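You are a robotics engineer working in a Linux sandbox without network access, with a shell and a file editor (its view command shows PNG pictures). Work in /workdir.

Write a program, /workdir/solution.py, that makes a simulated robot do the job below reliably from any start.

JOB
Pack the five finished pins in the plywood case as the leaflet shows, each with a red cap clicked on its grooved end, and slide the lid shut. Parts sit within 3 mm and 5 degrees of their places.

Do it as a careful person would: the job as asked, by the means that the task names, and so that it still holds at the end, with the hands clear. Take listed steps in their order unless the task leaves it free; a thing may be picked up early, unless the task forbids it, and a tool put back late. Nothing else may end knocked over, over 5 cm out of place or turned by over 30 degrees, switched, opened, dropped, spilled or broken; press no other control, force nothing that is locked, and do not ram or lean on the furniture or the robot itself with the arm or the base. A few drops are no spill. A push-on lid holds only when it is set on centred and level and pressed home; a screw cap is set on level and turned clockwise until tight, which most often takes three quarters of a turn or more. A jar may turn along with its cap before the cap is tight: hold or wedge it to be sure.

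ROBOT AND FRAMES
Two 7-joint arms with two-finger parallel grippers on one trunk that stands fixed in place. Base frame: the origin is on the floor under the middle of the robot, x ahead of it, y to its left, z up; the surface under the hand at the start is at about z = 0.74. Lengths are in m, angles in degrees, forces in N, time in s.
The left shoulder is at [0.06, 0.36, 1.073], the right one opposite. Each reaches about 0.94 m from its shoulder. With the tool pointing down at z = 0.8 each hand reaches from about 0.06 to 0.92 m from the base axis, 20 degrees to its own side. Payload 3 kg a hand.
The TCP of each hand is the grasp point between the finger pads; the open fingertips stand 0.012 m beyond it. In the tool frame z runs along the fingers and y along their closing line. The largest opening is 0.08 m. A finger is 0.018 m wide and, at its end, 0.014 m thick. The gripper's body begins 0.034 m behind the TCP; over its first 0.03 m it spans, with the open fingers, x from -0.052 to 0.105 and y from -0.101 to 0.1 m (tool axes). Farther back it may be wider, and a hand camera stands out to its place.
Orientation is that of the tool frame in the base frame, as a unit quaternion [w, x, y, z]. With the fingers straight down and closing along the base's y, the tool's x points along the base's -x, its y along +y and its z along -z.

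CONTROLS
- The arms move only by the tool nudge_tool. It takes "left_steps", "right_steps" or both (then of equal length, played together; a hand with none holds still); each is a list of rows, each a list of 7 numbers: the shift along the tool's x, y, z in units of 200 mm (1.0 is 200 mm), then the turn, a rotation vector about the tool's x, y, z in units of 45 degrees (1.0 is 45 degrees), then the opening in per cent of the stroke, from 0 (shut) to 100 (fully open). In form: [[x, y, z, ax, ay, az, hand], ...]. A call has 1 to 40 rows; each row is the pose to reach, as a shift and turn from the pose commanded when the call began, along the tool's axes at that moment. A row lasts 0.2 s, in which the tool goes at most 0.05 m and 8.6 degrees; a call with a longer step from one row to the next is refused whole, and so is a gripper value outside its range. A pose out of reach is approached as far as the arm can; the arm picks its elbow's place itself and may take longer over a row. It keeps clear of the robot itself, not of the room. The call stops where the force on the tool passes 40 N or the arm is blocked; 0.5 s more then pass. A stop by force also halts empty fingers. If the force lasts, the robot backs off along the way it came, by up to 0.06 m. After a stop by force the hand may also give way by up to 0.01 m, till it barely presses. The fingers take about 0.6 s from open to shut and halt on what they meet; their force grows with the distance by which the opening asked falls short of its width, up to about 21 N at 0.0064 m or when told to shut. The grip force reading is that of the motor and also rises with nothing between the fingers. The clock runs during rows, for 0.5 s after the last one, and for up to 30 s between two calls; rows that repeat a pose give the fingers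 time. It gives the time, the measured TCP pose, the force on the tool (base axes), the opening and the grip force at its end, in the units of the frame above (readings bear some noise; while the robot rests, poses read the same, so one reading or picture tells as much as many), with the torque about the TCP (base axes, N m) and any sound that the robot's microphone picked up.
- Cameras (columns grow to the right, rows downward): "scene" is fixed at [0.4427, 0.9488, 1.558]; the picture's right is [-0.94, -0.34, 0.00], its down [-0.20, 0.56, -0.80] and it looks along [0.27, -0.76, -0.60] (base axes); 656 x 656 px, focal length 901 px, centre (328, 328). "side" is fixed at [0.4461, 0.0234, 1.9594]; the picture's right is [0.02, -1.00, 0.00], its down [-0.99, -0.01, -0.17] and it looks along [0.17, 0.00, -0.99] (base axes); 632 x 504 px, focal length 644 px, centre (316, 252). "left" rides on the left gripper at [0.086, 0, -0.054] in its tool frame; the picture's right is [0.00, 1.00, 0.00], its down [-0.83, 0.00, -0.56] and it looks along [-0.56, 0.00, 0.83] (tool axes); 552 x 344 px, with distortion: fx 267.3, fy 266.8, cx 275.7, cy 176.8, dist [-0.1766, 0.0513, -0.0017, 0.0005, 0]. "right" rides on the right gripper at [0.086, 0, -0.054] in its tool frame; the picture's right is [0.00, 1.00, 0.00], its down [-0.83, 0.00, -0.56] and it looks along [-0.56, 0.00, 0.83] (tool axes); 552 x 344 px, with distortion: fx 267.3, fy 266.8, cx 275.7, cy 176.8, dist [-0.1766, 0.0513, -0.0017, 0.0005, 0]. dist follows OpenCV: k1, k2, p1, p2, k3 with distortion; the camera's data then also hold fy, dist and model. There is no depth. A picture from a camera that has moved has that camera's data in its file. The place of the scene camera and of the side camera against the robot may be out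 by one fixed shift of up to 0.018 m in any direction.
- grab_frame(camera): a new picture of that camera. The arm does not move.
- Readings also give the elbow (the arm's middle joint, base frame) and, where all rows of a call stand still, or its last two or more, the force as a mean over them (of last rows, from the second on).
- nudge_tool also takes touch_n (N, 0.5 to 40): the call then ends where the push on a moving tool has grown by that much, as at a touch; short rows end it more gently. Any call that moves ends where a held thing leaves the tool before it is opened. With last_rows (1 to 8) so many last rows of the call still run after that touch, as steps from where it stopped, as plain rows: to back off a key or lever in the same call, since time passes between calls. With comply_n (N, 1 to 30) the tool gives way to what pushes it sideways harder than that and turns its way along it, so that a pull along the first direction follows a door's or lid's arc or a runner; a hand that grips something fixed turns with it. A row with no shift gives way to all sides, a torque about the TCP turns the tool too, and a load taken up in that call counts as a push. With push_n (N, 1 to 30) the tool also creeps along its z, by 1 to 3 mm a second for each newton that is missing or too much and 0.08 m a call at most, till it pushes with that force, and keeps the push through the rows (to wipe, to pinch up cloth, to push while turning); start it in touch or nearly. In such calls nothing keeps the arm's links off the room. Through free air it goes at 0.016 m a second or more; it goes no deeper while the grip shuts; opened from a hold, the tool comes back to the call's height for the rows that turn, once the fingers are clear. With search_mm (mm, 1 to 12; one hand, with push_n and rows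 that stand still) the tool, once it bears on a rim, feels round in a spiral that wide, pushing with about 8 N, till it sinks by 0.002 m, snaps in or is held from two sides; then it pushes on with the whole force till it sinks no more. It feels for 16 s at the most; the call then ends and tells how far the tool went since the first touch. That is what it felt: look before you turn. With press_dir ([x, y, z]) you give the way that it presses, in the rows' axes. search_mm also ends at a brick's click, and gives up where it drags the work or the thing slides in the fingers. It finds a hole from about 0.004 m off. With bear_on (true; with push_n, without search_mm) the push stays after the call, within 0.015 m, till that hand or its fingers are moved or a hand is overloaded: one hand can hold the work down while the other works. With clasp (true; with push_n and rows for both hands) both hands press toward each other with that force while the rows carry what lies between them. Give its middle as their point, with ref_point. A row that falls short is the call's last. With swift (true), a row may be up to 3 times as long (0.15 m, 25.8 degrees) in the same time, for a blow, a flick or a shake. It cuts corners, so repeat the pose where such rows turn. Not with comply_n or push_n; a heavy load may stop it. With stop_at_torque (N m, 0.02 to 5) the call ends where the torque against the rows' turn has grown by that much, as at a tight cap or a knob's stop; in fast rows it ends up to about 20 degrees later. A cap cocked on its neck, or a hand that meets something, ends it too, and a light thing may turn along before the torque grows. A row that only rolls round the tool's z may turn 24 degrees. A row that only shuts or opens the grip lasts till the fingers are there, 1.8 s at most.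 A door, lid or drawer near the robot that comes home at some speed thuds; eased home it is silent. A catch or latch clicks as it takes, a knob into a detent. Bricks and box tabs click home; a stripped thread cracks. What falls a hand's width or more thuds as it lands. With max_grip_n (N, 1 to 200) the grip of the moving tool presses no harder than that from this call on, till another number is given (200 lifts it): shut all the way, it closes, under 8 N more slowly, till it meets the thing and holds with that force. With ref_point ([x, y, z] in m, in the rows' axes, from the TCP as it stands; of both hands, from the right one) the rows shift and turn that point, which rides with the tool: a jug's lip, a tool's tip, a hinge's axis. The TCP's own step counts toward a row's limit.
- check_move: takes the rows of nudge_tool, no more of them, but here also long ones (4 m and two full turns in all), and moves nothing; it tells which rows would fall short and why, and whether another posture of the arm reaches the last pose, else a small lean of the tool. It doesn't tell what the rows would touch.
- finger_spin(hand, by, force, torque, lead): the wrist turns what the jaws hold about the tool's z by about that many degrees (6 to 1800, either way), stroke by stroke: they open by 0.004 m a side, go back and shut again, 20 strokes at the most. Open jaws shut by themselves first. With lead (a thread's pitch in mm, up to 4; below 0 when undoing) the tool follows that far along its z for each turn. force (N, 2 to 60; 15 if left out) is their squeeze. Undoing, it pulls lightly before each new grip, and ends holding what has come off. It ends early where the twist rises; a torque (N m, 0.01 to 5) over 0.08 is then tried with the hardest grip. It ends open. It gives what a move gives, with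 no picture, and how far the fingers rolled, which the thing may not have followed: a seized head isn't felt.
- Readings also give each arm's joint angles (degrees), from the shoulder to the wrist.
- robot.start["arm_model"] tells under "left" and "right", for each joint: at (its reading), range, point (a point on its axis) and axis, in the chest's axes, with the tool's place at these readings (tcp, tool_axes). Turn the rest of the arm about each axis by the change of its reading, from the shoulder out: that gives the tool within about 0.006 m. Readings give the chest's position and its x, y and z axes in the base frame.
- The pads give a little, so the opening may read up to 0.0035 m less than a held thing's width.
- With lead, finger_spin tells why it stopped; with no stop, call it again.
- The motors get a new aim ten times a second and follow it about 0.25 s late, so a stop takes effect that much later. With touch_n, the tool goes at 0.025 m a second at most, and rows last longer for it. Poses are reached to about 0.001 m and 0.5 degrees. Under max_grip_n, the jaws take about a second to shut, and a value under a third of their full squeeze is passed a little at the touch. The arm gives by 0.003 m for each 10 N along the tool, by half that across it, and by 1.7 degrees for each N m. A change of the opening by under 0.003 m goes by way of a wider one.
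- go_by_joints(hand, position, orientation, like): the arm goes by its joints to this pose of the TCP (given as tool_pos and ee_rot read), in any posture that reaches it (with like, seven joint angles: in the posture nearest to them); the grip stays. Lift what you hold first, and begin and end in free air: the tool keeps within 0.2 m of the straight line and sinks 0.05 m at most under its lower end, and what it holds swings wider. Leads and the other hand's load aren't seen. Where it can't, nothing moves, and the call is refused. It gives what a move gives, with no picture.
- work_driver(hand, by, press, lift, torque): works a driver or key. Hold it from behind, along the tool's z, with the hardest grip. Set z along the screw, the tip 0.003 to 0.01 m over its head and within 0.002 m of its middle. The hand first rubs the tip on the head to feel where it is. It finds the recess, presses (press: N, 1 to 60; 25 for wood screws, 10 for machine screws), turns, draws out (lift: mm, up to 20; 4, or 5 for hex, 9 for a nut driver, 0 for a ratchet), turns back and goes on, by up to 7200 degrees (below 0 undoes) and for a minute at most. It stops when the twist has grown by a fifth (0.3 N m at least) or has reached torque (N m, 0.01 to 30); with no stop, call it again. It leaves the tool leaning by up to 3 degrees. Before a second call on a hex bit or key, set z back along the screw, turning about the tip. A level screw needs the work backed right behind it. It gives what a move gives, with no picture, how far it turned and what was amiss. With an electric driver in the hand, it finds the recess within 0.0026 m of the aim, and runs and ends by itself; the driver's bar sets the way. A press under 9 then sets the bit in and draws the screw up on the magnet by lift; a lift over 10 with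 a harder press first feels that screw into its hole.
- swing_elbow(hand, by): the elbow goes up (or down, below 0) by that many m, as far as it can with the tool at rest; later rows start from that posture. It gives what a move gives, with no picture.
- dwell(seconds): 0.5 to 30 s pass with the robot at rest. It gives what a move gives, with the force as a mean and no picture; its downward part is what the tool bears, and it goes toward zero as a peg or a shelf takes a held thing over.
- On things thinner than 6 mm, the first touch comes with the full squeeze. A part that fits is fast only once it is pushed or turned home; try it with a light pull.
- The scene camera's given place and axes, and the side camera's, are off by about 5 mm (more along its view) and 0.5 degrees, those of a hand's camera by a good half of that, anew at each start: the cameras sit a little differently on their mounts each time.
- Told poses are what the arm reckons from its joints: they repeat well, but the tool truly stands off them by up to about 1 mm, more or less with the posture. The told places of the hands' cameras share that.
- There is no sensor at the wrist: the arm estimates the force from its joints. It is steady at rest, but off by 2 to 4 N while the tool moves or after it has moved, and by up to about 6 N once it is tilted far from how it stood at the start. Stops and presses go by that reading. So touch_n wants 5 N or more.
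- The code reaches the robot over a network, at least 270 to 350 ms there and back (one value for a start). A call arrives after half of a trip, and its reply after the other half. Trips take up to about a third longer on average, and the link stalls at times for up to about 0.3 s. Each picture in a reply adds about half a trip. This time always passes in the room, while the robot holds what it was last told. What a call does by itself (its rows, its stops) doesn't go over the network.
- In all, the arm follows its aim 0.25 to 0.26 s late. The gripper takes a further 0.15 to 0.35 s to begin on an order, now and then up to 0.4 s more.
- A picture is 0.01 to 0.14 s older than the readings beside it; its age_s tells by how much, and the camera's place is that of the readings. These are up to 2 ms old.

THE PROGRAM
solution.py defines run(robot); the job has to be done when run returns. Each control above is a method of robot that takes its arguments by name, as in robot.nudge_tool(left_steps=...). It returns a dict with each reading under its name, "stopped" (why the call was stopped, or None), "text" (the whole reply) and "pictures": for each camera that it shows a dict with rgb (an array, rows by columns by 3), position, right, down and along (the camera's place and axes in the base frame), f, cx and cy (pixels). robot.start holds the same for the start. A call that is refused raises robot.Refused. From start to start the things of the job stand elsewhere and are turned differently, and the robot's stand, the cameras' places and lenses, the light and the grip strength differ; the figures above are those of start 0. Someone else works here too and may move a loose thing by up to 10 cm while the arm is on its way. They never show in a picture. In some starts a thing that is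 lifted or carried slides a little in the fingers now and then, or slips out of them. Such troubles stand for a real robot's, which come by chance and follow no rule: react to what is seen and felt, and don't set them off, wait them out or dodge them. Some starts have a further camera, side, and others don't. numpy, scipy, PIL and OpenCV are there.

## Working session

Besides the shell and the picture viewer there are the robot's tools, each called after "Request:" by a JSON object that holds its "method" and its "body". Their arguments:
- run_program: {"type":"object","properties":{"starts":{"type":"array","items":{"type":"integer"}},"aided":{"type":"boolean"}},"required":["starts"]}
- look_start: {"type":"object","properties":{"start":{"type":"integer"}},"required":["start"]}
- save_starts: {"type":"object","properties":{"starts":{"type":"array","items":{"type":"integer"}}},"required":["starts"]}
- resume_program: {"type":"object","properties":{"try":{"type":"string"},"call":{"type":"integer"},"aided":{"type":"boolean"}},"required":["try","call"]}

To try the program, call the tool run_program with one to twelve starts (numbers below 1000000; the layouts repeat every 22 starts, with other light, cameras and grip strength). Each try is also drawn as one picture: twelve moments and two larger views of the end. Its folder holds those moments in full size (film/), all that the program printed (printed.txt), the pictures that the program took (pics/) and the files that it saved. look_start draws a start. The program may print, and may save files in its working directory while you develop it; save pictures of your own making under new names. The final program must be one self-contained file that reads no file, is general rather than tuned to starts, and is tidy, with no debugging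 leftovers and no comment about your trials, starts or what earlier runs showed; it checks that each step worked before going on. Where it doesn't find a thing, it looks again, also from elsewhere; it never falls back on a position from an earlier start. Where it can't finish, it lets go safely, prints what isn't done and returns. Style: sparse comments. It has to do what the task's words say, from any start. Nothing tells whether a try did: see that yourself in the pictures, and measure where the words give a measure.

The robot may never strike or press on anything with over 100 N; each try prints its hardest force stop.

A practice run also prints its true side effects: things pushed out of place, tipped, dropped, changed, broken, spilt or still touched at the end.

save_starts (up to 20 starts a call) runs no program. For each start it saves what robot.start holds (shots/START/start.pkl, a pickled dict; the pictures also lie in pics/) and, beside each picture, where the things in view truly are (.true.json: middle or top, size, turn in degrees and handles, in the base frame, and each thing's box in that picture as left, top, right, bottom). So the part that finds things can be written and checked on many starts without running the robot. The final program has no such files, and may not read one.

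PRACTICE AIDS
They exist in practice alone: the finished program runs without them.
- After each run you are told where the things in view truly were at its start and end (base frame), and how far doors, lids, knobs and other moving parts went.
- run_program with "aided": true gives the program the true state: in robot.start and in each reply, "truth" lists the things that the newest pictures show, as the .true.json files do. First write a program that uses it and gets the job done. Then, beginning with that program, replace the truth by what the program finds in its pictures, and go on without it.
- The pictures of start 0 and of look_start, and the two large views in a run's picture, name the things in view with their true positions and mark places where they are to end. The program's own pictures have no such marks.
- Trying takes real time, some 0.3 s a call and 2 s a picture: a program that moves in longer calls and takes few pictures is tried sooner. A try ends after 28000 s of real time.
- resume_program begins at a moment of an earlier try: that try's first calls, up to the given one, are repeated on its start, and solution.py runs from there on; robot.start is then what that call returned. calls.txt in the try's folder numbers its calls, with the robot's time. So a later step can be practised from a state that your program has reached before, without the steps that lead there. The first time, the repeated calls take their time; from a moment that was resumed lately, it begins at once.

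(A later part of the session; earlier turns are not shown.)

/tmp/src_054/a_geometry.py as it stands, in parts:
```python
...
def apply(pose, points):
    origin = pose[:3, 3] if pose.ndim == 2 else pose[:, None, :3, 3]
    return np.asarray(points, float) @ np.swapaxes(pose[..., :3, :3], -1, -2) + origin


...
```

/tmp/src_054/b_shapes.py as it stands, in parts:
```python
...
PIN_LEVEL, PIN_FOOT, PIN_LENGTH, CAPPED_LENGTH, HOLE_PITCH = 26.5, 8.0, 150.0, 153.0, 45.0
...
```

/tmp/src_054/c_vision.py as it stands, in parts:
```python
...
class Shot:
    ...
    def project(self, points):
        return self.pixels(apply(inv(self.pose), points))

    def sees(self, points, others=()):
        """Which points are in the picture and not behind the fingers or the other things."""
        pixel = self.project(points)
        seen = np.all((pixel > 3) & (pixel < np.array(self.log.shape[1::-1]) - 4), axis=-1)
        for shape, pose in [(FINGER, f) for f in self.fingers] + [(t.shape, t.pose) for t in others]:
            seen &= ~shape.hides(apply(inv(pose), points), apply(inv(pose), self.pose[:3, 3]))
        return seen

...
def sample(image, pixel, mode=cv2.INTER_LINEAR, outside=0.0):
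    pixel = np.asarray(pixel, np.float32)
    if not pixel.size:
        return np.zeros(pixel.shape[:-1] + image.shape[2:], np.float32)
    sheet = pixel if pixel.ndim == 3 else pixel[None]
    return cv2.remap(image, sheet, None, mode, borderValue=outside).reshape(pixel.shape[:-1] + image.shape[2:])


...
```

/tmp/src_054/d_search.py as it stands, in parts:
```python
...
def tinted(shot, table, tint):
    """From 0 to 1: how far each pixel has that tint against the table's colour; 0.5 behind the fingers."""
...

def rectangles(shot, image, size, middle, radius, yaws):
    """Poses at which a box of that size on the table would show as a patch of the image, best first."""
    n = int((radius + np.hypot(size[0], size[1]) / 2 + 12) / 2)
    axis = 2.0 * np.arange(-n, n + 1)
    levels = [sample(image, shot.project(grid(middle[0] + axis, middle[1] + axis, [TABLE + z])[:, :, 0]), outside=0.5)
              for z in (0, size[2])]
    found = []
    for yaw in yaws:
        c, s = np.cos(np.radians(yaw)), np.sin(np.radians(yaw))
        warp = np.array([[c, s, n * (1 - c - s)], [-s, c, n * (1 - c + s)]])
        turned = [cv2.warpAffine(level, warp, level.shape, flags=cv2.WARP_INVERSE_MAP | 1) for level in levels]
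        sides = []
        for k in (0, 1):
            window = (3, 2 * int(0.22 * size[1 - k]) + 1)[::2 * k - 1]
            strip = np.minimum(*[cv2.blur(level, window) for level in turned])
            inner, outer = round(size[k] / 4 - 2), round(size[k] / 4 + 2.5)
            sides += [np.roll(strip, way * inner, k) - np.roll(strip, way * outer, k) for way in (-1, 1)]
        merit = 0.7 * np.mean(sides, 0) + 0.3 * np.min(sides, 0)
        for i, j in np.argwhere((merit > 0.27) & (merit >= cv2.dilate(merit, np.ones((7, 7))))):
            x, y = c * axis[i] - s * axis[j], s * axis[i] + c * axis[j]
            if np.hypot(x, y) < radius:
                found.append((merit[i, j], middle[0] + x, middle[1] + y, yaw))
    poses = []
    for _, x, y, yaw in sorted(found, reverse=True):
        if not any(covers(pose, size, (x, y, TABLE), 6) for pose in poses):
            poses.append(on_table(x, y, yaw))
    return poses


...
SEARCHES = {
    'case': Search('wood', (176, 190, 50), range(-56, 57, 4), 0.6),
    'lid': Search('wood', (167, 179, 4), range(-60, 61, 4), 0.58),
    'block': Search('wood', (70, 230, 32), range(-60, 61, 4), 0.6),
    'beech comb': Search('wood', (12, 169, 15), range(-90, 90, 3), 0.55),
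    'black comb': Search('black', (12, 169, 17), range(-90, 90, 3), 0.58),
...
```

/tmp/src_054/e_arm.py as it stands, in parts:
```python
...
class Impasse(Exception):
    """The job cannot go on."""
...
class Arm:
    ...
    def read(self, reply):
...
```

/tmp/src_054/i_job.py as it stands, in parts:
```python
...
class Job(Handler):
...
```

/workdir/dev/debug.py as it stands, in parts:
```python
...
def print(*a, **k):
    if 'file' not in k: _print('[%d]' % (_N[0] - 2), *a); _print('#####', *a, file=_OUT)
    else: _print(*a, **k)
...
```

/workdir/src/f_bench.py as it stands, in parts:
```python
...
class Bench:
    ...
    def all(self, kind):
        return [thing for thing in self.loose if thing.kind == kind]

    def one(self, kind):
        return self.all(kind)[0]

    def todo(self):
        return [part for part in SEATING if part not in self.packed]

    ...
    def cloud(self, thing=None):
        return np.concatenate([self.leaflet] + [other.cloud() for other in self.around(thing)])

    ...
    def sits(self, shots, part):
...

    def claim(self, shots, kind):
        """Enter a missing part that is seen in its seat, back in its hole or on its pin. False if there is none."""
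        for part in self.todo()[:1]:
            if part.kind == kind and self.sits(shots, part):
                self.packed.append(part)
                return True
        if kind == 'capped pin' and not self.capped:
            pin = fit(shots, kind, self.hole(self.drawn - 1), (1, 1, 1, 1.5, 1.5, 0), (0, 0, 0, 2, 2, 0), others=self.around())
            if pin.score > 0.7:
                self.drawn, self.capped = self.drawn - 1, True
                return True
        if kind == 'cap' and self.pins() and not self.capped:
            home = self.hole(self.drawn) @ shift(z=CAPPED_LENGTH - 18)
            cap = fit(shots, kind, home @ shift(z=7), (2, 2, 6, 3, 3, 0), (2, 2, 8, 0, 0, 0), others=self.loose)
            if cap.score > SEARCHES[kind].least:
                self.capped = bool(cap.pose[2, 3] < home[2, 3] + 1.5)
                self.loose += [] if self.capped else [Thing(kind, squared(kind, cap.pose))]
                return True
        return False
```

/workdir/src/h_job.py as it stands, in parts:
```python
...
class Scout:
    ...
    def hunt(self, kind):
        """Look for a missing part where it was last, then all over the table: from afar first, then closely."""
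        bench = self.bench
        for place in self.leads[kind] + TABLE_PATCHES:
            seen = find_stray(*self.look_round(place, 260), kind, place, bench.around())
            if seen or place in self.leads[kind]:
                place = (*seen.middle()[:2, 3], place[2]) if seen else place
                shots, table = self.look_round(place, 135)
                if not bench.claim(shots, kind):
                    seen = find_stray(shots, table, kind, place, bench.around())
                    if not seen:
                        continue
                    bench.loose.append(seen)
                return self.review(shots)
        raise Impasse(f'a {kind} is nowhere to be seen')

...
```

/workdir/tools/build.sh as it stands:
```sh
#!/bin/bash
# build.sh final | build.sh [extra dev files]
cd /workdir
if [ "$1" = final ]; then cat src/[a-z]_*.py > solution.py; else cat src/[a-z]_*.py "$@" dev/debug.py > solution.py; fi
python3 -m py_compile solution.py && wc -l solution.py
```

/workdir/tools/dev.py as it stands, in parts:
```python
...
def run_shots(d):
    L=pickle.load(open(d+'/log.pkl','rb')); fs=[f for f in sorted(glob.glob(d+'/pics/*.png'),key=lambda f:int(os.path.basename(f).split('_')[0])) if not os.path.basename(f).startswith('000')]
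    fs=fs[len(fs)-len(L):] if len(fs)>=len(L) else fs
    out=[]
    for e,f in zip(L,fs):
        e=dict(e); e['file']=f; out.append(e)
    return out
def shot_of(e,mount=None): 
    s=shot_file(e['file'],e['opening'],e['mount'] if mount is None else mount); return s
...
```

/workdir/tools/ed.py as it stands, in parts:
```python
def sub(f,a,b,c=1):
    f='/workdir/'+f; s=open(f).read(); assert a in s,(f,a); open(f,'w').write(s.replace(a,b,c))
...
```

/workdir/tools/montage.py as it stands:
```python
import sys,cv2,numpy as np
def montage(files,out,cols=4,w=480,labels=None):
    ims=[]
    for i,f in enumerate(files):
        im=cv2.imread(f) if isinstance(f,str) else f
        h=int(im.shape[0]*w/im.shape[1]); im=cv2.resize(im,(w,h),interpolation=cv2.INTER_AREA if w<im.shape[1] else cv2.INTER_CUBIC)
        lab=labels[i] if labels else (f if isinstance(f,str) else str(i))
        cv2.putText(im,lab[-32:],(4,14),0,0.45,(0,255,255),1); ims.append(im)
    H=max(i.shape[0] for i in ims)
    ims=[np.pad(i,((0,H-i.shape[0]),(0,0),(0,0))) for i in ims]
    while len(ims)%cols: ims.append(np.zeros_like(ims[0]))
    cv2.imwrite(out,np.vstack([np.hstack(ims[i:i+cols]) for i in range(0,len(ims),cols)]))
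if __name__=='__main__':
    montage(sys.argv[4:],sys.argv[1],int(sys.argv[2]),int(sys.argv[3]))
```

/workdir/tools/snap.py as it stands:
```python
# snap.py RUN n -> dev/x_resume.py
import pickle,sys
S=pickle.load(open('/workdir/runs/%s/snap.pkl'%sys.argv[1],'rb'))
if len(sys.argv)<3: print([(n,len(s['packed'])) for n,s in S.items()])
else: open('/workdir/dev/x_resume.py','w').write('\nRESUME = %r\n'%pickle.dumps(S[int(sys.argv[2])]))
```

```bash
cd /workdir && ./py - <<'EOF'
from ed import *
f='src/f_bench.py'
sub(f,'''    def claim(self, shots, kind):
        """Enter a missing part that is seen in its seat, back in its hole or on its pin. False if there is none."""
        for part in self.todo()[:1]:
            if part.kind == kind and self.sits(shots, part):
''','''    def claim(self, shots, table, kind):
        """Enter a missing part that is seen in its seat, back in its hole or on its pin. False if there is none."""
        for part in self.todo()[:1]:
            there = apply(self.one('case').pose, part.cloud())
            if part.kind == kind and any(shot.sees(there).mean() > 0.5 for shot in shots) and self.sits(shots, part):
''')
sub(f,"            if pin.score > 0.7:\n","            if pin.score > 0.7 and red_at(shots, table, apply(pin.pose, [(0, 0, CAPPED_LENGTH - 9)])):\n")
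sub(f,"            if cap.score > SEARCHES[kind].least:\n","            if cap.score > SEARCHES[kind].least and red_at(shots, table, apply(cap.pose, [(0, 0, 9)])):\n")
sub('src/h_job.py',"bench.claim(shots, kind)","bench.claim(shots, table, kind)")
sub('src/d_search.py','''def rectangles(''','''def red_at(shots, table, point):
    """Whether most of the pictures that see a point show red there."""
    tints = [sample(tinted(shot, table, 'red'), shot.project(point)) for shot in shots if shot.sees(point).all()]
    return np.sum(tints) > 0.6 * len(tints)


def rectangles(''')
EOF
grep -n 'claim' src/*.py dev/*.py tools/*.py | grep -v x_resume | cut -c1-160; cat tools/dev.py | head -60
```

```text
src/f_bench.py:98:    def claim(self, shots, table, kind):
src/h_job.py:118:                if not bench.claim(shots, table, kind):
import sys,json,glob,pickle,os,time
sys.path.insert(0,'/workdir/tools')
_src=''.join(open(f).read() for f in sorted(glob.glob('/workdir/src/[a-z]_*.py')))
exec(compile(_src,'solution','exec'))
from montage import montage
np.set_printoptions(precision=2,suppress=True,linewidth=200)
NOM=np.eye(4); NOM[:3,3]=[86,0,-54]
def _nom():
    s=pickle.load(open('/workdir/shots/0/start.pkl','rb')); p=s['pictures']['right']
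    tool=tpose(s,'right'); return inv(tool)@Shot(p,tool,80,np.eye(4)).told
def tpose(r,h):
    q=r[h+'_ee_rot']; T=shift(*1000*np.array(r[h+'_tool_pos'])); T[:3,:3]=Rotation.from_quat([*q[1:],q[0]]).as_matrix(); return T
NOM=_nom()
def shot_file(f,opening=80,mount=np.eye(4)):
    p=json.load(open(f.replace('.png','.json'))); p['rgb']=cv2.imread(f)[:,:,::-1].copy()
    return Shot(p,Shot.told_pose(p)@inv(NOM),opening,mount)
def shot_log(e,mount=np.eye(4)):
    t,h,x=e; return Shot(x['pictures'][h],tpose(x['reading'],h),1000*x['reading'][h+'_width'],mount)
def draw(shot,things,k=3,box=None,gamma=0.7,others=()):
    im=cv2.resize((255*(shot.lens['rgb'][:,:,::-1]/255.)**gamma).astype(np.uint8),None,fx=k,fy=k,interpolation=cv2.INTER_CUBIC)
    allp=[]
    for t in things:
        _,px,n,_,_=shot.outline(SHAPES[t.kind],t.pose,others); allp.append(px)
        for q in px: cv2.circle(im,tuple(int(z) for z in ((q+0.5)*k-0.5).round()),1 if k>2 else 0,(255,255,0),-1)
        if len(px) and box is None: cv2.putText(im,'%s %.2f'%(t.kind[:5],t.score),tuple(int(z) for z in px.min(0)*k),0,0.45,(0,255,255),1)
    if box=='auto':
        a=np.concatenate(allp); box=[*np.maximum(a.min(0)-10,0).astype(int),*(a.max(0)+10).astype(int)]
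    return im if box is None else im[box[1]*k:box[3]*k,box[0]*k:box[2]*k]
def show(p): return np.r_[p[:3,3]-[0,0,TABLE],untwist(p)[3:]]
def tile(ims,out,cols):
    H=max(i.shape[0] for i in ims);W=max(i.shape[1] for i in ims)
    ims=[np.pad(i,((0,H-i.shape[0]),(0,W-i.shape[1]),(0,0))) for i in ims]
    while len(ims)%cols: ims.append(np.zeros_like(ims[0]))
    cv2.imwrite(out,np.vstack([np.hstack(ims[i:i+cols]) for i in range(0,len(ims),cols)]))
def run_shots(d):
    L=pickle.load(open(d+'/log.pkl','rb')); fs=[f for f in sorted(glob.glob(d+'/pics/*.png'),key=lambda f:int(os.path.basename(f).split('_')[0])) if not os.path.basename(f).startswith('000')]
    fs=fs[len(fs)-len(L):] if len(fs)>=len(L) else fs
    out=[]
    for e,f in zip(L,fs):
        e=dict(e); e['file']=f; out.append(e)
    return out
def shot_of(e,mount=None): 
    s=shot_file(e['file'],e['opening'],e['mount'] if mount is None else mount); return s
NM={'plywood case':'case','sliding plywood lid':'lid','beech comb':'beech comb','black comb':'black comb','red end cap':'cap'}
def true_things(n):
    from layouts import truth
    ts=truth(n%22); T=[Thing(NM[o['name']],on_table(1000*o['centre'][0],1000*o['centre'][1],o['yaw']+90),1) for o in ts if o['name'] in NM]
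    P=[o for o in ts if 'pin' in o['name']]; T.append(Thing('block',on_table(*1000*np.mean([o['centre'][:2] for o in P],0),P[0]['yaw']+90),1))
    return T
```

```bash
cd /workdir && cat > /tmp/t_red.py <<'EOF'
from dev import *
E={e['n']:e for e in run_shots('/workdir/runs/055_start281')}
sh=[shot_of(E[n]) for n in (296,298,300)]
cap=[f for f in E[300]['fits'] if f[0]=='cap'][0]
print('false', cap[2], red_at(sh,E[300]['table'],apply(cap[1],[(0,0,9)])))
for d in sorted(glob.glob('/workdir/runs/054_*')):
    out=[]
    for e in run_shots(d):
        if e['where'].startswith('draw_pin'):
            p=[f for f in e['fits'] if f[0]=='capped pin'][0]; s=shot_of(e); pt=apply(p[1],[(0,0,CAPPED_LENGTH-9)])
            out.append((bool(s.sees(pt)[0]), bool(red_at([s],e['table'],pt))))
    print(d[-3:],out)
EOF
./py /tmp/t_red.py
```

```text
false 0.7557336923802893 False
280 [(True, True), (True, True), (True, True), (True, True), (True, True)]
281 [(True, True), (True, True), (True, True), (True, True)]
282 [(True, True), (True, True), (True, True), (True, True), (True, True)]
283 [(True, True), (True, True), (True, True), (True, True), (True, True)]
284 [(True, True), (True, True), (True, True), (True, True), (True, True)]
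285 [(True, True), (True, True), (True, True), (True, True), (True, True)]
286 [(True, True), (True, True), (True, True), (True, True), (True, True)]
287 [(True, True), (True, True), (True, True), (True, True), (True, True)]
288 [(True, True), (True, True), (True, True), (True, True), (True, True)]
289 [(True, True), (True, True), (True, True), (True, True), (True, True)]
290 [(True, True), (True, True), (True, True), (True, True), (True, True)]
291 [(True, True), (True, True), (True, True), (True, True), (True, True)]
```

```bash
cd /workdir; ./py tools/snap.py 054_start284; head -12 runs/054_start284/printed.txt; cat > dev/x_stop.py <<'EOF'

_pn = Job.pack_next
def _stop(self):
    if len(self.bench.packed) >= STOP_AT: raise Impasse('test over')
    _pn(self)
Job.pack_next = _stop
EOF
./py tools/snap.py 054_start284 92; echo "STOP_AT = 2" >> dev/x_resume.py; tools/build.sh dev/x_resume.py dev/x_stop.py
```

```text
[(20, 0), (41, 0), (53, 0), (63, 0), (75, 0), (80, 0), (92, 0), (102, 0), (113, 0), (124, 0), (135, 0), (146, 0), (157, 0), (168, 0), (182, 0), (193, 0), (201, 0), (209, 0), (217, 0), (231, 1), (236, 1), (249, 1), (256, 1), (268, 1), (278, 1), (282, 1), (295, 1), (331, 2), (367, 3), (399, 4), (434, 5), (469, 6), (505, 7), (532, 8), (564, 9), (575, 9), (587, 9)]
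[38] Setback: the beech comb left the fingers.
[179] Setback: no beech comb can be grasped as it has to be.
[253] Setback: the fingers met something by the beech comb.
[572] Setback: the lid left the fingers.
2110 solution.py
```

Request:
{"method": "resume_program", "body": {"try": "054_start284", "call": 92}}

```text
start 284: the program ran to its end; ended at 448 s after 73 calls; force stops 0; side effects: none; picture: runs/056_start284/film.png
truly, at the start (base frame, m): plywood case middle [0.753, -0.026, 0.769], turned -110.0 degrees; beech comb middle [0.811, -0.246, 0.75], turned -87.0 degrees; black comb middle [0.842, 0.211, 0.748], turned -90.0 degrees; beech comb middle [0.848, -0.266, 0.75], turned -89.0 degrees; black comb middle [0.931, 0.225, 0.748], turned -105.0 degrees; finished steel pin middle [0.763, 0.375, 0.823], turned -88.0 degrees; finished steel pin middle [0.764, 0.33, 0.823], turned -88.0 degrees; finished steel pin middle [0.766, 0.285, 0.823], turned -88.0 degrees; finished steel pin middle [0.767, 0.24, 0.823], turned -88.0 degrees; finished steel pin middle [0.768, 0.195, 0.823], turned -88.0 degrees; sliding plywood lid middle [0.68, -0.325, 0.752], turned -96.0 degrees; red end cap middle [0.688, 0.219, 0.749], turned -124.0 degrees; red end cap middle [0.585, 0.324, 0.749], turned -114.0 degrees; red end cap middle [0.627, 0.267, 0.749], turned -81.0 degrees; red end cap middle [0.635, 0.216, 0.749], turned -96.0 degrees; red end cap middle [0.608, 0.116, 0.749], turned -105.0 degrees
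truly, at the end (base frame, m): plywood case middle [0.631, -0.033, 0.769], turned -90.0 degrees; beech comb middle [0.669, -0.033, 0.756], turned -90.0 degrees; black comb middle [0.842, 0.211, 0.748], turned -90.0 degrees; beech comb middle [0.593, -0.032, 0.756], turned -90.0 degrees; black comb middle [0.931, 0.225, 0.748], turned -105.0 degrees; finished steel pin middle [0.763, 0.375, 0.823], turned -88.0 degrees; finished steel pin middle [0.764, 0.33, 0.823], turned -88.0 degrees; finished steel pin middle [0.766, 0.285, 0.823], turned -88.0 degrees; finished steel pin middle [0.767, 0.24, 0.823], turned -88.0 degrees; finished steel pin middle [0.768, 0.195, 0.823], turned -88.0 degrees; sliding plywood lid middle [0.68, -0.325, 0.752], turned -96.0 degrees; red end cap middle [0.688, 0.219, 0.749], turned -124.0 degrees; red end cap middle [0.585, 0.324, 0.749], turned -114.0 degrees; red end cap middle [0.627, 0.267, 0.749], turned -81.0 degrees; red end cap middle [0.635, 0.216, 0.749], turned -96.0 degrees; red end cap middle [0.608, 0.116, 0.749], turned -105.0 degrees
[163] Not done, as test over. Still to go in: 5 x capped pin, 2 x black comb, 1 x lid.
```

```bash
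cd /workdir && cat src/a_geometry.py src/b_shapes.py
```

```text
"""Pack five capped pins into the plywood case as the leaflet shows and slide the lid shut.

Lengths are in mm and angles in degrees. Poses are 4 x 4 matrices in the base frame. A part's
own frame has its origin in the middle of its foot, x away from the robot, y left and z up.
"""
from collections import Counter, namedtuple
from contextlib import suppress
from copy import copy
from dataclasses import dataclass
from functools import lru_cache
from itertools import product

import cv2
import numpy as np
from scipy.spatial import ConvexHull, cKDTree
from scipy.spatial.transform import Rotation

TABLE = 740.0
ORIGIN, DOWN = np.eye(4), np.diag([-1.0, 1.0, -1.0, 1.0])


# ---------------------------------------------------------------- geometry

def shift(x=0.0, y=0.0, z=0.0):
    pose = np.eye(4)
    pose[:3, 3] = x, y, z
    return pose


def twist(step):
    """A shift and a rotation vector as a pose, or rows of them as a stack of poses."""
    step = np.asarray(step, float)
    pose = np.tile(np.eye(4), step.shape[:-1] + (1, 1))
    pose[..., :3, 3], pose[..., :3, :3] = step[..., :3], Rotation.from_rotvec(np.radians(step[..., 3:])).as_matrix()
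    return pose


def untwist(pose):
    return np.r_[pose[:3, 3], np.degrees(Rotation.from_matrix(pose[:3, :3]).as_rotvec())]


def turn(x=0.0, y=0.0, z=0.0):
    return twist((0, 0, 0, x, y, z))


def inv(pose):
    return np.linalg.inv(pose)


def apply(pose, points):
    origin = pose[:3, 3] if pose.ndim == 2 else pose[:, None, :3, 3]
    return np.asarray(points, float) @ np.swapaxes(pose[..., :3, :3], -1, -2) + origin


def on_table(x, y, yaw=0.0):
    return shift(x, y, TABLE) @ turn(z=yaw)


def at(position, pose):
    """The pose's orientation at another position."""
    return shift(*position - pose[:3, 3]) @ pose


def moved(pose, step, about):
    """The pose after a step that is given in a frame of its own."""
    return pose @ about @ twist(step) @ inv(about)


def raised(pose, height):
    return shift(z=height) @ pose


def pitched(azimuth, pitch):
    """The tool, camera on top, swung up from pointing down toward the azimuth."""
    return turn(z=azimuth) @ turn(y=-pitch) @ turn(z=180) @ DOWN


def spanning(start, end):
    """The frame midway between two points, with y along them and z upward."""
    y, pose = unit(end - start), shift(*(start + end) / 2)
    x = unit(np.cross(y, [0, 0, 1]))
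    pose[:3, :3] = np.c_[x, y, np.cross(x, y)]
    return pose


def bearing(vector):
    return float(np.degrees(np.arctan2(vector[1], vector[0])))


def heading(pose):
    return bearing(pose[:, 0])


def apart(a, b):
    return float(np.linalg.norm(a[:2, 3] - b[:2, 3]))


def gaps(a, b):
    """The distance and the angle between two poses."""
    return np.linalg.norm(untwist(inv(a) @ b).reshape(2, 3), axis=1)


def blend(a, b, part):
    return a @ twist(untwist(inv(a) @ b) * part)


def slid(a, b, part):
    """That part of the way from a to b, along a straight line."""
    return at(a[:3, 3] + part * (b - a)[:3, 3], blend(a, b, part))


def unit(vectors):
    return vectors / (np.linalg.norm(vectors, axis=-1, keepdims=True) + 1e-12)


def grid(*axes):
    return np.stack(np.meshgrid(*axes, indexing='ij'), -1).astype(float)


def corners(x, y, z):
    return np.array(list(product(x, y, z)), float)


def pierced(points, eye, planes):
    """Which points a convex solid hides from the eye."""
    depth = points @ planes[:, :3].T + planes[:, 3] + 0.1
    rate = (eye - points) @ planes[:, :3].T
    cross = -depth / np.where(np.abs(rate) < 1e-9, 1e-9, rate)
    enter = np.where(rate < 0, cross, 0).max(1).clip(0)
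    leave = np.where(rate >= 0, cross, 1).min(1).clip(None, 1)
    return leave > enter


# ---------------------------------------------------------------- the parts

class Shape:
    """Straight edges, turned outlines (radius, height) about z, and the convex solids behind them."""

    def __init__(self, size, solids, lines=(), turned=(), spacing=2.0, plain=0.07):
        self.size, self.turned, self.plain = np.array(size, float), turned, plain
        self.planes = [np.unique(ConvexHull(s).equations.round(6), axis=0) for s in solids]
        self.spacing, self.cloud = spacing, np.unique(np.concatenate([self.skin(s) for s in solids]), axis=0)
        self.edges = [self.along(a, b) for line in lines for a, b in zip(line, line[1:])]
        self.hull = np.concatenate([*solids, *[drum(radius, [z]) for profile in turned for radius, z in profile]])
        self.middle = shift(z=size[2] / 2)

    def along(self, a, b):
        a, b = np.array(a, float), np.array(b, float)
        count = max(1, int(np.linalg.norm(b - a) / self.spacing))
        points = a + (np.arange(1, count + 1) / (count + 1))[:, None] * (b - a)
        return points, np.tile(unit(b - a), (count, 1))

    def rims(self, profile, eye):
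        angle = np.radians(np.arange(0, 360, 9))
        out = np.stack([np.cos(angle), np.sin(angle), 0 * angle], 1)
        facing, distance = np.arctan2(eye[1], eye[0]), np.hypot(eye[0], eye[1])
        for (r0, z0), (r1, z1), (r2, z2) in zip(profile, profile[1:], profile[2:]):
            ring = r1 * out + [0, 0, z1]
            below = ((eye - ring) * ((z1 - z0) * out + [0, 0, r0 - r1])).sum(1) > 0
            above = ((eye - ring) * ((z2 - z1) * out + [0, 0, r1 - r2])).sum(1) > 0
            yield ring[below != above], np.cross([0, 0, 1], out)[below != above]
            if r1 == r2 < distance:
                for side in facing + np.array([-1, 1]) * np.arccos(r1 / distance):
                    x, y = r1 * np.cos(side), r1 * np.sin(side)
                    yield self.along((x, y, z1), (x, y, z2))

    def hides(self, points, eye):
        return np.any([pierced(points, eye, planes) for planes in self.planes], axis=0)

    def gap(self, points):
        """About how far the nearest of the points is outside the shape."""
        return min((points @ planes[:, :3].T + planes[:, 3]).max(1).min() for planes in self.planes)

    def outline(self, eye):
        """Points on the edges that the eye sees, their directions and the edge each is on."""
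        edges = self.edges + [rim for profile in self.turned for rim in self.rims(profile, eye)]
        points, directions = (np.concatenate(part) for part in zip(*edges))
        edge = np.concatenate([np.full(len(e[0]), k) for k, e in enumerate(edges)])
        seen = ~self.hides(points, eye)
        return points[seen], directions[seen], edge[seen]

    def wire(self, count=72):
        """Some edge points and their directions: of all edges, or of a turned shape as seen along x."""
        edges = self.outline(np.array([200, 0, self.size[2] / 2]))[:2] if self.turned else map(np.concatenate, zip(*self.edges))
        return [part[np.linspace(0, len(part) - 1, count).astype(int)] for part in edges]

    def skin(self, solid):
        """Points on a solid's top, or all over it if the shape is slim enough to fall over."""
        spans = [np.linspace(a, b, int((b - a) / 10.5) + 2) for a, b in zip(np.min(solid, 0), np.max(solid, 0))]
        return grid(*spans[:2], spans[2] if self.size[0] < 20 else spans[2][-1:]).reshape(-1, 3)


def loop(x, y, z):
    return [(x[0], y[0], z), (x[1], y[0], z), (x[1], y[1], z), (x[0], y[1], z), (x[0], y[0], z)]


def posts(x, y, z):
    return [[(a, b, z[0]), (a, b, z[1])] for a in x for b in y]


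def drum(radius, z):
    return [(radius * np.cos(a), radius * np.sin(a), h) for a in np.arange(12) * np.pi / 6 for h in z]


FLOOR, LEDGE, RIM = 6.0, 46.2, 58.0
INNER_X, INNER_Y, SLOT_X, PITCH = 79.25, 85.25, 38.0, 32.0
PIN_LEVEL, PIN_FOOT, PIN_LENGTH, CAPPED_LENGTH, HOLE_PITCH = 26.5, 8.0, 150.0, 153.0, 45.0
HANDLE_X, PLATE, HANDLE_TOP = -71.5, 4.0, 24.0


def case_shape(rim_only=False):
    x, y = INNER_X, INNER_Y
    solids = [corners((-88, 88), (-95, 95), (0, FLOOR)), corners((-88, -x), (-95, 95), (0, LEDGE)),
              corners((x, 88), (-95, 95), (0, RIM))]
    rim, lower = [], [loop((-x, x), (-y, y), FLOOR)]
    for s in (-1, 1):
        solids += [corners((-88, 88), (s * y, s * 95), (0, LEDGE)), corners((-76, 88), (s * y, s * 95), (52.2, RIM)),
                   corners((-76, 88), (s * 90.5, s * 95), (0, RIM))]
        solids += [corners((c - 12.4, c + 12.4), (s * 78.7, s * y), (0, 44)) for c in (-SLOT_X, SLOT_X)]
        rim.append([(x, 0, RIM), (x, s * y, RIM), (-76, s * y, RIM), (-76, s * 95, RIM), (88, s * 95, RIM), (88, 0, RIM)])
        lower += [[(-x, 0, LEDGE), (-x, s * y, LEDGE), (x, s * y, LEDGE)],
                  [(-88, 0, LEDGE), (-88, s * 95, LEDGE), (-88, s * 95, 0)], [(88, s * 95, 0), (88, s * 95, RIM)]]
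    return Shape((176, 190, RIM), solids, rim if rim_only else rim + lower, spacing=2.5)


def comb_shape(teeth, back, **options):
    """A comb with the tips of its teeth and its back at those heights."""
    root, ends = teeth + 8 * np.sign(back - teeth), [(84.5, back), (-84.5, back)]
    edge = [(-84.5, teeth), *[(y + 8 * k, teeth if k else root) for y in PITCH * np.arange(-2, 3) for k in (-1, 0, 1)],
            (84.5, teeth)]
    solids = [[(x, y, z) for x in (-6, 6) for y, h in pair for z in (back, h)] for pair in zip(edge, edge[1:])]
    lines = [[(x, y, z) for y, z in edge + ends + edge[:1]] for x in (-6, 6)]
    lines += [[(-6, y, z), (6, y, z)] for y, z in edge + ends]
    solids.append(corners((-6, 6), (-84.5, 84.5), (back, root)))
    return Shape((12, 169, max(teeth, back)), solids, lines, spacing=1.5, **options)


def block_shape():
    x, y = (-35, 35), (-115, 115)
    lines = [loop(x, y, 32)] + posts(x, y, (0, 32)) + [[(x[0], end, 0), (x[1], end, 0)] for end in y]
    return Shape((70, 230, 32), [corners(x, y, (0, 32))], lines, spacing=2.5)


def lid_shape():
    x, y = (HANDLE_X - 8, HANDLE_X + 8), (-27.5, 27.5)
    plate = [(-83.5, -89.5), (77.5, -89.5), (83.5, -86.5), (83.5, 86.5), (77.5, 89.5), (-83.5, 89.5), (-83.5, -89.5)]
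    solids = [[(*p, z) for p in plate for z in (0, PLATE)], corners(x, y, (0, HANDLE_TOP))]
    lines = [[(*p, PLATE) for p in plate], loop(x, y, HANDLE_TOP)] + posts(x, y, (PLATE, HANDLE_TOP))
    return Shape((167, 179, PLATE), solids, lines)


def cap_profile(z):
    return [(0, z), (8.5, z), (8.5, z + 16.5), (7.0, z + 18), (0, z + 18)]


PIN_PROFILE = [(0, 0), (5, 0), (6, 1), (6, PIN_LENGTH - 1), (5, PIN_LENGTH), (0, PIN_LENGTH)]
SHAPES = {
    'case': case_shape(),
    'rim': case_shape(rim_only=True),
    'beech comb': comb_shape(20, 0),
    'black comb': comb_shape(0, 17, plain=0.045),
    'block': block_shape(),
    'lid': lid_shape(),
    'cap': Shape((17, 17, 18), [drum(7.0, (0.5, 17.5))], turned=[cap_profile(0)], spacing=1.0),
    'pin': Shape((12, 12, PIN_LENGTH), [drum(5.0, (1, 149))], turned=[PIN_PROFILE]),
    'capped pin': Shape((17, 17, CAPPED_LENGTH), [drum(5.0, (1, 149)), drum(8.3, (135.2, 151))],
                        turned=[PIN_PROFILE, cap_profile(CAPPED_LENGTH - 18)], spacing=1.5),
}
FINGER_CORNERS = np.r_[corners((-11, 11), (-0.5, 17), (-7, 14)), corners((-13, 13), (8, 29), (-45, -18))]
FINGER = Shape((0, 0, 0), [FINGER_CORNERS])
```

```bash
cd /workdir && cat src/e_arm.py; tools/build.sh final; python3 -m pyflakes solution.py 2>&1 | head; awk 'length>140' solution.py | wc -l; ./py - <<'EOF'
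import ast,re,collections
s=open('/workdir/solution.py').read(); t=ast.parse(s)
names=collections.Counter(re.findall(r'[A-Za-z_]\w*',s))
for n in ast.walk(t):
    if isinstance(n,(ast.FunctionDef,ast.ClassDef)) and names[n.name]<2: print('unused def',n.name)
    if isinstance(n,ast.Name) and isinstance(n.ctx,ast.Store) and names[n.id]<2 and n.id!='_': print('unused name',n.id,n.lineno)
    if isinstance(n,ast.alias) and names[(n.asname or n.name).split('.')[0]]<2: print('unused import',n.name)
    if isinstance(n,ast.Attribute) and isinstance(n.ctx,ast.Store) and names[n.attr]<2: print('unused attr',n.attr)
for f in ast.walk(t):
    if isinstance(f,ast.FunctionDef):
        loads={n.id for n in ast.walk(f) if isinstance(n,ast.Name) and isinstance(n.ctx,ast.Load)}
        for a in f.args.args:
            if a.arg not in loads and a.arg!='self': print('unused arg',f.name,a.arg)
        for n in ast.walk(f):
            if isinstance(n,ast.Name) and isinstance(n.ctx,ast.Store) and n.id not in loads and n.id!='_': print('unused local',f.name,n.id)
EOF
```

```text
# ---------------------------------------------------------------- the arms

class Setback(Exception):
    """A step went wrong in a way that another attempt may mend; it may put a thing's place in doubt."""

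    def __init__(self, reason, doubted=None):
        super().__init__(reason)
        self.doubted = doubted


class Impasse(Exception):
    """The job cannot go on."""


@dataclass
class Load:
    """What a hand holds, and its pose in the tool's frame. A handy load can be packed as it is held."""
    kind: str
    grip: np.ndarray
    width: float
    handy: bool = True
    pass_on: bool = False


HAND_BOXES = [((-24, -102, -50), (24, 102, -34)), ((-35, -104, -130), (35, 104, -50)), ((-53, -25, -130), (0, 25, -55)),
              ((0, -22, -130), (106, 22, -34)), ((-60, -60, -270), (60, 60, -130))]
FINGER_STEPS = [(15, -6, 12), (19, -12, -6), (23, -18, -12), (27, -34, -18)]
WRIST_BACK, WRIST_ASIDE, EASY_STRETCH, FULL_STRETCH = 207.0, 88.0, 692.0, 711.0
CAMERA_PLACE = (86.25, 0.0, -54.0)


def hand_boxes(opening):
    return np.array(HAND_BOXES + [((-9.5, low, z0), (9.5, low + thick, z1)) for thick, z0, z1 in FINGER_STEPS
                                  for low in (opening / 2, -opening / 2 - thick)])


def clearance(tool, opening, points):
    """The least distance from the hand to the points."""
    points = points[np.linalg.norm(points - apply(tool, (0, 0, -90)), axis=1) < 180]
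    if not len(points):
        return np.inf
    low, high = np.moveaxis(hand_boxes(opening)[:, :, None], 1, 0)
    local = apply(inv(tool), points)
    beyond = np.maximum(low - local, local - high)
    return float((np.linalg.norm(beyond.clip(0), axis=2) + beyond.max(2).clip(None, 0)).min())


def over_table(tool, opening):
    """The height of the hand's lowest point."""
    return tool[2, 3] - TABLE + (hand_boxes(opening) * tool[2, :3]).min(1).sum(1).min()


class Arm:
    def __init__(self, robot, side):
        self.robot, self.side, self.sign = robot, side, 1 if side == 'left' else -1
        self.model, self.chest = robot.start['arm_model'][side], shift(*1000 * np.array(robot.start['chest position']))
        self.chest[:3, :3] = np.array(robot.start['chest axes']).T
        self.shoulder = apply(self.chest, 1000 * np.array(self.model['point'][0]))
        self.mount, self.table, self.load, self.jaws = ORIGIN, None, None, 80.0
        self.rest = on_table(500, 480 * self.sign) @ shift(z=310) @ DOWN
        self.skew = np.zeros(3)
        self.read(robot.start)
        # The readings and the camera's told places differ by a small shift that is fixed in the base frame.
        told = Shot.told_pose(robot.start['pictures'].get(side) or self.picture())
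        self.skew[:2] = (told[:3, 3] - apply(self.tool, CAMERA_PLACE))[:2].clip(-1.5, 1.5)
        self.camera = inv(shift(*self.skew) @ self.tool) @ told
        self.read(robot.start)

    def read(self, reply):
        w, x, y, z = reply[self.side + '_ee_rot']
        self.tool = shift(*1000 * np.array(reply[self.side + '_tool_pos']) + self.skew)
        self.tool[:3, :3] = Rotation.from_quat([x, y, z, w]).as_matrix()
        self.opening, self.joints = 1000 * reply[self.side + '_width'], np.array(reply[self.side + '_joint angles'])
        self.stopped, self.heard = reply.get('stopped'), str(reply.get('heard') or '')
        if self.load and self.opening < self.load.width - 3.5:
            fallen, self.load = self.held(), None
            raise Setback(f'the {fallen.kind} left the fingers', fallen)

    def held(self):
        return Thing(self.load.kind, self.tool @ self.load.grip)

    def holding(self, pose):
        """The tool's pose that puts the load at a pose."""
        return pose @ inv(self.load.grip)

    def picture(self):
        return self.robot.grab_frame(camera=self.side)['pictures'][self.side]

    def look(self):
        picture = self.picture()
        self.tool = Shot.told_pose(picture) @ inv(self.camera)
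        shot = Shot(picture, self.tool, self.opening, self.mount)
        if self.table is None:
            self.table = table_colour(shot)
        return shot

    def stretch(self, tool):
        """How far the wrist has to be from the shoulder for a pose."""
        x, y, z = apply(inv(tool), self.shoulder)
        return float(np.hypot(np.hypot(x, y) - WRIST_ASIDE, z + WRIST_BACK))

    def inward(self, tool):
        """How far a slanted tool points to the inside of the way from the shoulder to the wrist."""
        return self.sign * (self.outward(tool) - bearing(tool[:, 2]))

    def outward(self, tool):
        return bearing(apply(tool, (0, 0, -WRIST_BACK)) - self.shoulder)

    def reaches(self, tool, stretch=EASY_STRETCH + 6):
        # The wrist bends back only a little, so near the shoulder a steep slant has to point outward.
        low, high = (-45, 45) if self.stretch(tool) > 640 else (-100, -35)
        if tool[2, 2] > -0.55 or self.stretch(tool) > stretch or tool[2, 2] > -0.8 and not low < self.inward(tool) < high:
            return False
        yaw = self.sign * self.yaw_and_lean(tool)[0]
        return -228 < yaw < 108 and -195 < yaw - self.sign * self.outward(tool) < 105

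    def wound_up(self):
        return bool(np.abs(self.joints[[0, 2]]).max() > 55)

    def at_a_limit(self):
        return bool(np.abs(self.joints[:, None] - self.model['range']).min() < 3)

    def play(self, steps, **options):
        rows = [[*map(float, step / [200, 200, 200, 45, 45, 45]), self.jaws / 0.8] for step in steps]
        try:
            self.read(self.robot.nudge_tool(**{self.side + '_steps': rows}, **options))
        except self.robot.Refused as refusal:
            raise Setback(f'the {self.side} arm refused a move ({refusal})') from None

    def move(self, *poses, step=42.0, touch=None, **options):
        """Go straight through the poses. False if a touch that was felt for ended it."""
        path, last = [], self.tool
        for pose in poses:
            gap = untwist(inv(last) @ pose)
            count = int(max(np.linalg.norm(gap[:3]) / step, np.linalg.norm(gap[3:]) / 7.5)) + 1
            path += [blend(last, pose, (k + 1) / count) for k in range(count)]
            last = pose
        if touch:
            options['touch_n'] = touch
        else:
            path += [last] * 2
        short = False
        while path:
            steps = [untwist(inv(self.tool) @ pose) for pose in path[:40]]
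            count = next((k for k, s in enumerate(steps) if np.linalg.norm(s[3:]) > 160), len(steps))
            self.play(steps[:count], **options)
            miss, was_short = gaps(self.tool, path[count - 1]), short
            short = np.any(miss > (7, 4))
            if touch and (self.stopped or short):
                return False
            if self.stopped or short and (was_short or np.any(miss > (20, 7))):
                raise Setback(f'the {self.side} arm did not get there ({self.stopped})')
            path = path[count - short:]
        return True

    def settle(self, goal, within=0.3):
        for _ in range(4):
            miss = untwist(inv(self.tool) @ goal)
            if np.linalg.norm(miss[:2]) < within and abs(miss[2]) < 3 * within and np.abs(miss[3:]).max() < within:
                return
            self.move(goal, step=15)

    def set_jaws(self, opening):
        self.jaws = min(float(opening), 80.0)
        if opening:
            self.load = None
        self.play([np.zeros(6)])

    def close_on(self, load):
        self.set_jaws(0)
        if abs(self.opening - load.width + 0.5) > 2:
            raise Setback(f'the fingers did not close on the {load.kind}')
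        self.load = load

    def let_go(self, wider, back=40.0):
        self.set_jaws(self.opening + wider)
        self.move(self.tool @ shift(z=-15), self.within_reach(self.tool @ shift(z=-back)), step=20)

    def within_reach(self, pose):
        inward = unit(np.r_[(self.shoulder - pose[:3, 3])[:2], 0])
        return shift(*1.3 * inward * max(0.0, self.stretch(pose) - FULL_STRETCH + 8)) @ pose

    def rise(self, level):
        if self.tool[2, 3] < level - 1:
            self.move(self.within_reach(raised(self.tool, level - self.tool[2, 3])))

    def yaw_and_lean(self, tool):
        """A pose as a yaw within the wrist's range and a lean from pointing down."""
        up = -tool[:3, 2]
        lean = unit(np.cross([0, 0, 1], up)) * np.degrees(np.arccos(up[2].clip(-1, 1)))
        middle = -60 * self.sign
        return (heading(turn(*-lean) @ tool @ DOWN) - middle + 180) % 360 - 180 + middle, lean

    def travel(self, goal, level):
        """Up to the level, across with the wrist turning the way it can, and down to the goal."""
        start, end = (pose[:3, 3].clip([-np.inf, -np.inf, level], None) for pose in (self.tool, goal))
        (yaw0, lean0), (yaw1, lean1) = self.yaw_and_lean(self.tool), self.yaw_and_lean(goal)
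        parts = np.linspace(0, 1, int(abs(yaw1 - yaw0) / 60) + 2)
        across = [at(start + t * (end - start), turn(*lean0 + t * (lean1 - lean0)) @ turn(z=yaw0 + t * (yaw1 - yaw0)) @ DOWN)
                  for t in parts]
        self.move(*map(self.within_reach, across[int(self.tool[2, 3] >= level):]), goal)

    def forward(self, joints):
        pose = shift(*1000 * np.array(self.model['tcp']))
        pose[:3, :3] = np.array(self.model['tool_axes']).T
        for point, axis, change in list(zip(self.model['point'], self.model['axis'], joints - self.model['at']))[::-1]:
            hinge = shift(*1000 * np.array(point))
            pose = hinge @ turn(*change * unit(np.array(axis))) @ inv(hinge) @ pose
        return self.chest @ pose

    def swing(self, goal, posture, hops=2):
        """Change the arm's posture by its joints, in hops along the straight way to the goal."""
        start, first = self.tool[:3, 3], self.joints
        for part in np.arange(1, hops + 1) / hops:
            like = first + part * (np.array(posture) - first)
            pose = goal if part == 1 else at(start + part * (goal[:3, 3] - start), self.forward(like))
            x, y, z, w = Rotation.from_matrix(pose[:3, :3]).as_quat()
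            try:
                self.read(self.robot.go_by_joints(hand=self.side, position=(pose[:3, 3] / 1000).tolist(),
                                                  orientation=[w, x, y, z], like=like.tolist()))
            except self.robot.Refused as refusal:
                if hops > 4:
                    raise Setback(f'the {self.side} arm cannot change its posture ({refusal})') from None
                return self.swing(goal, posture, hops + 1)
            if self.stopped:
                raise Setback(f'the {self.side} arm did not get there ({self.stopped})')


2002 solution.py
python3.13: No module named pyflakes
0
```

```bash
cd /workdir && rm -rf /tmp/src_057 && cp -r src /tmp/src_057 && tools/build.sh
```

```text
2101 solution.py
```

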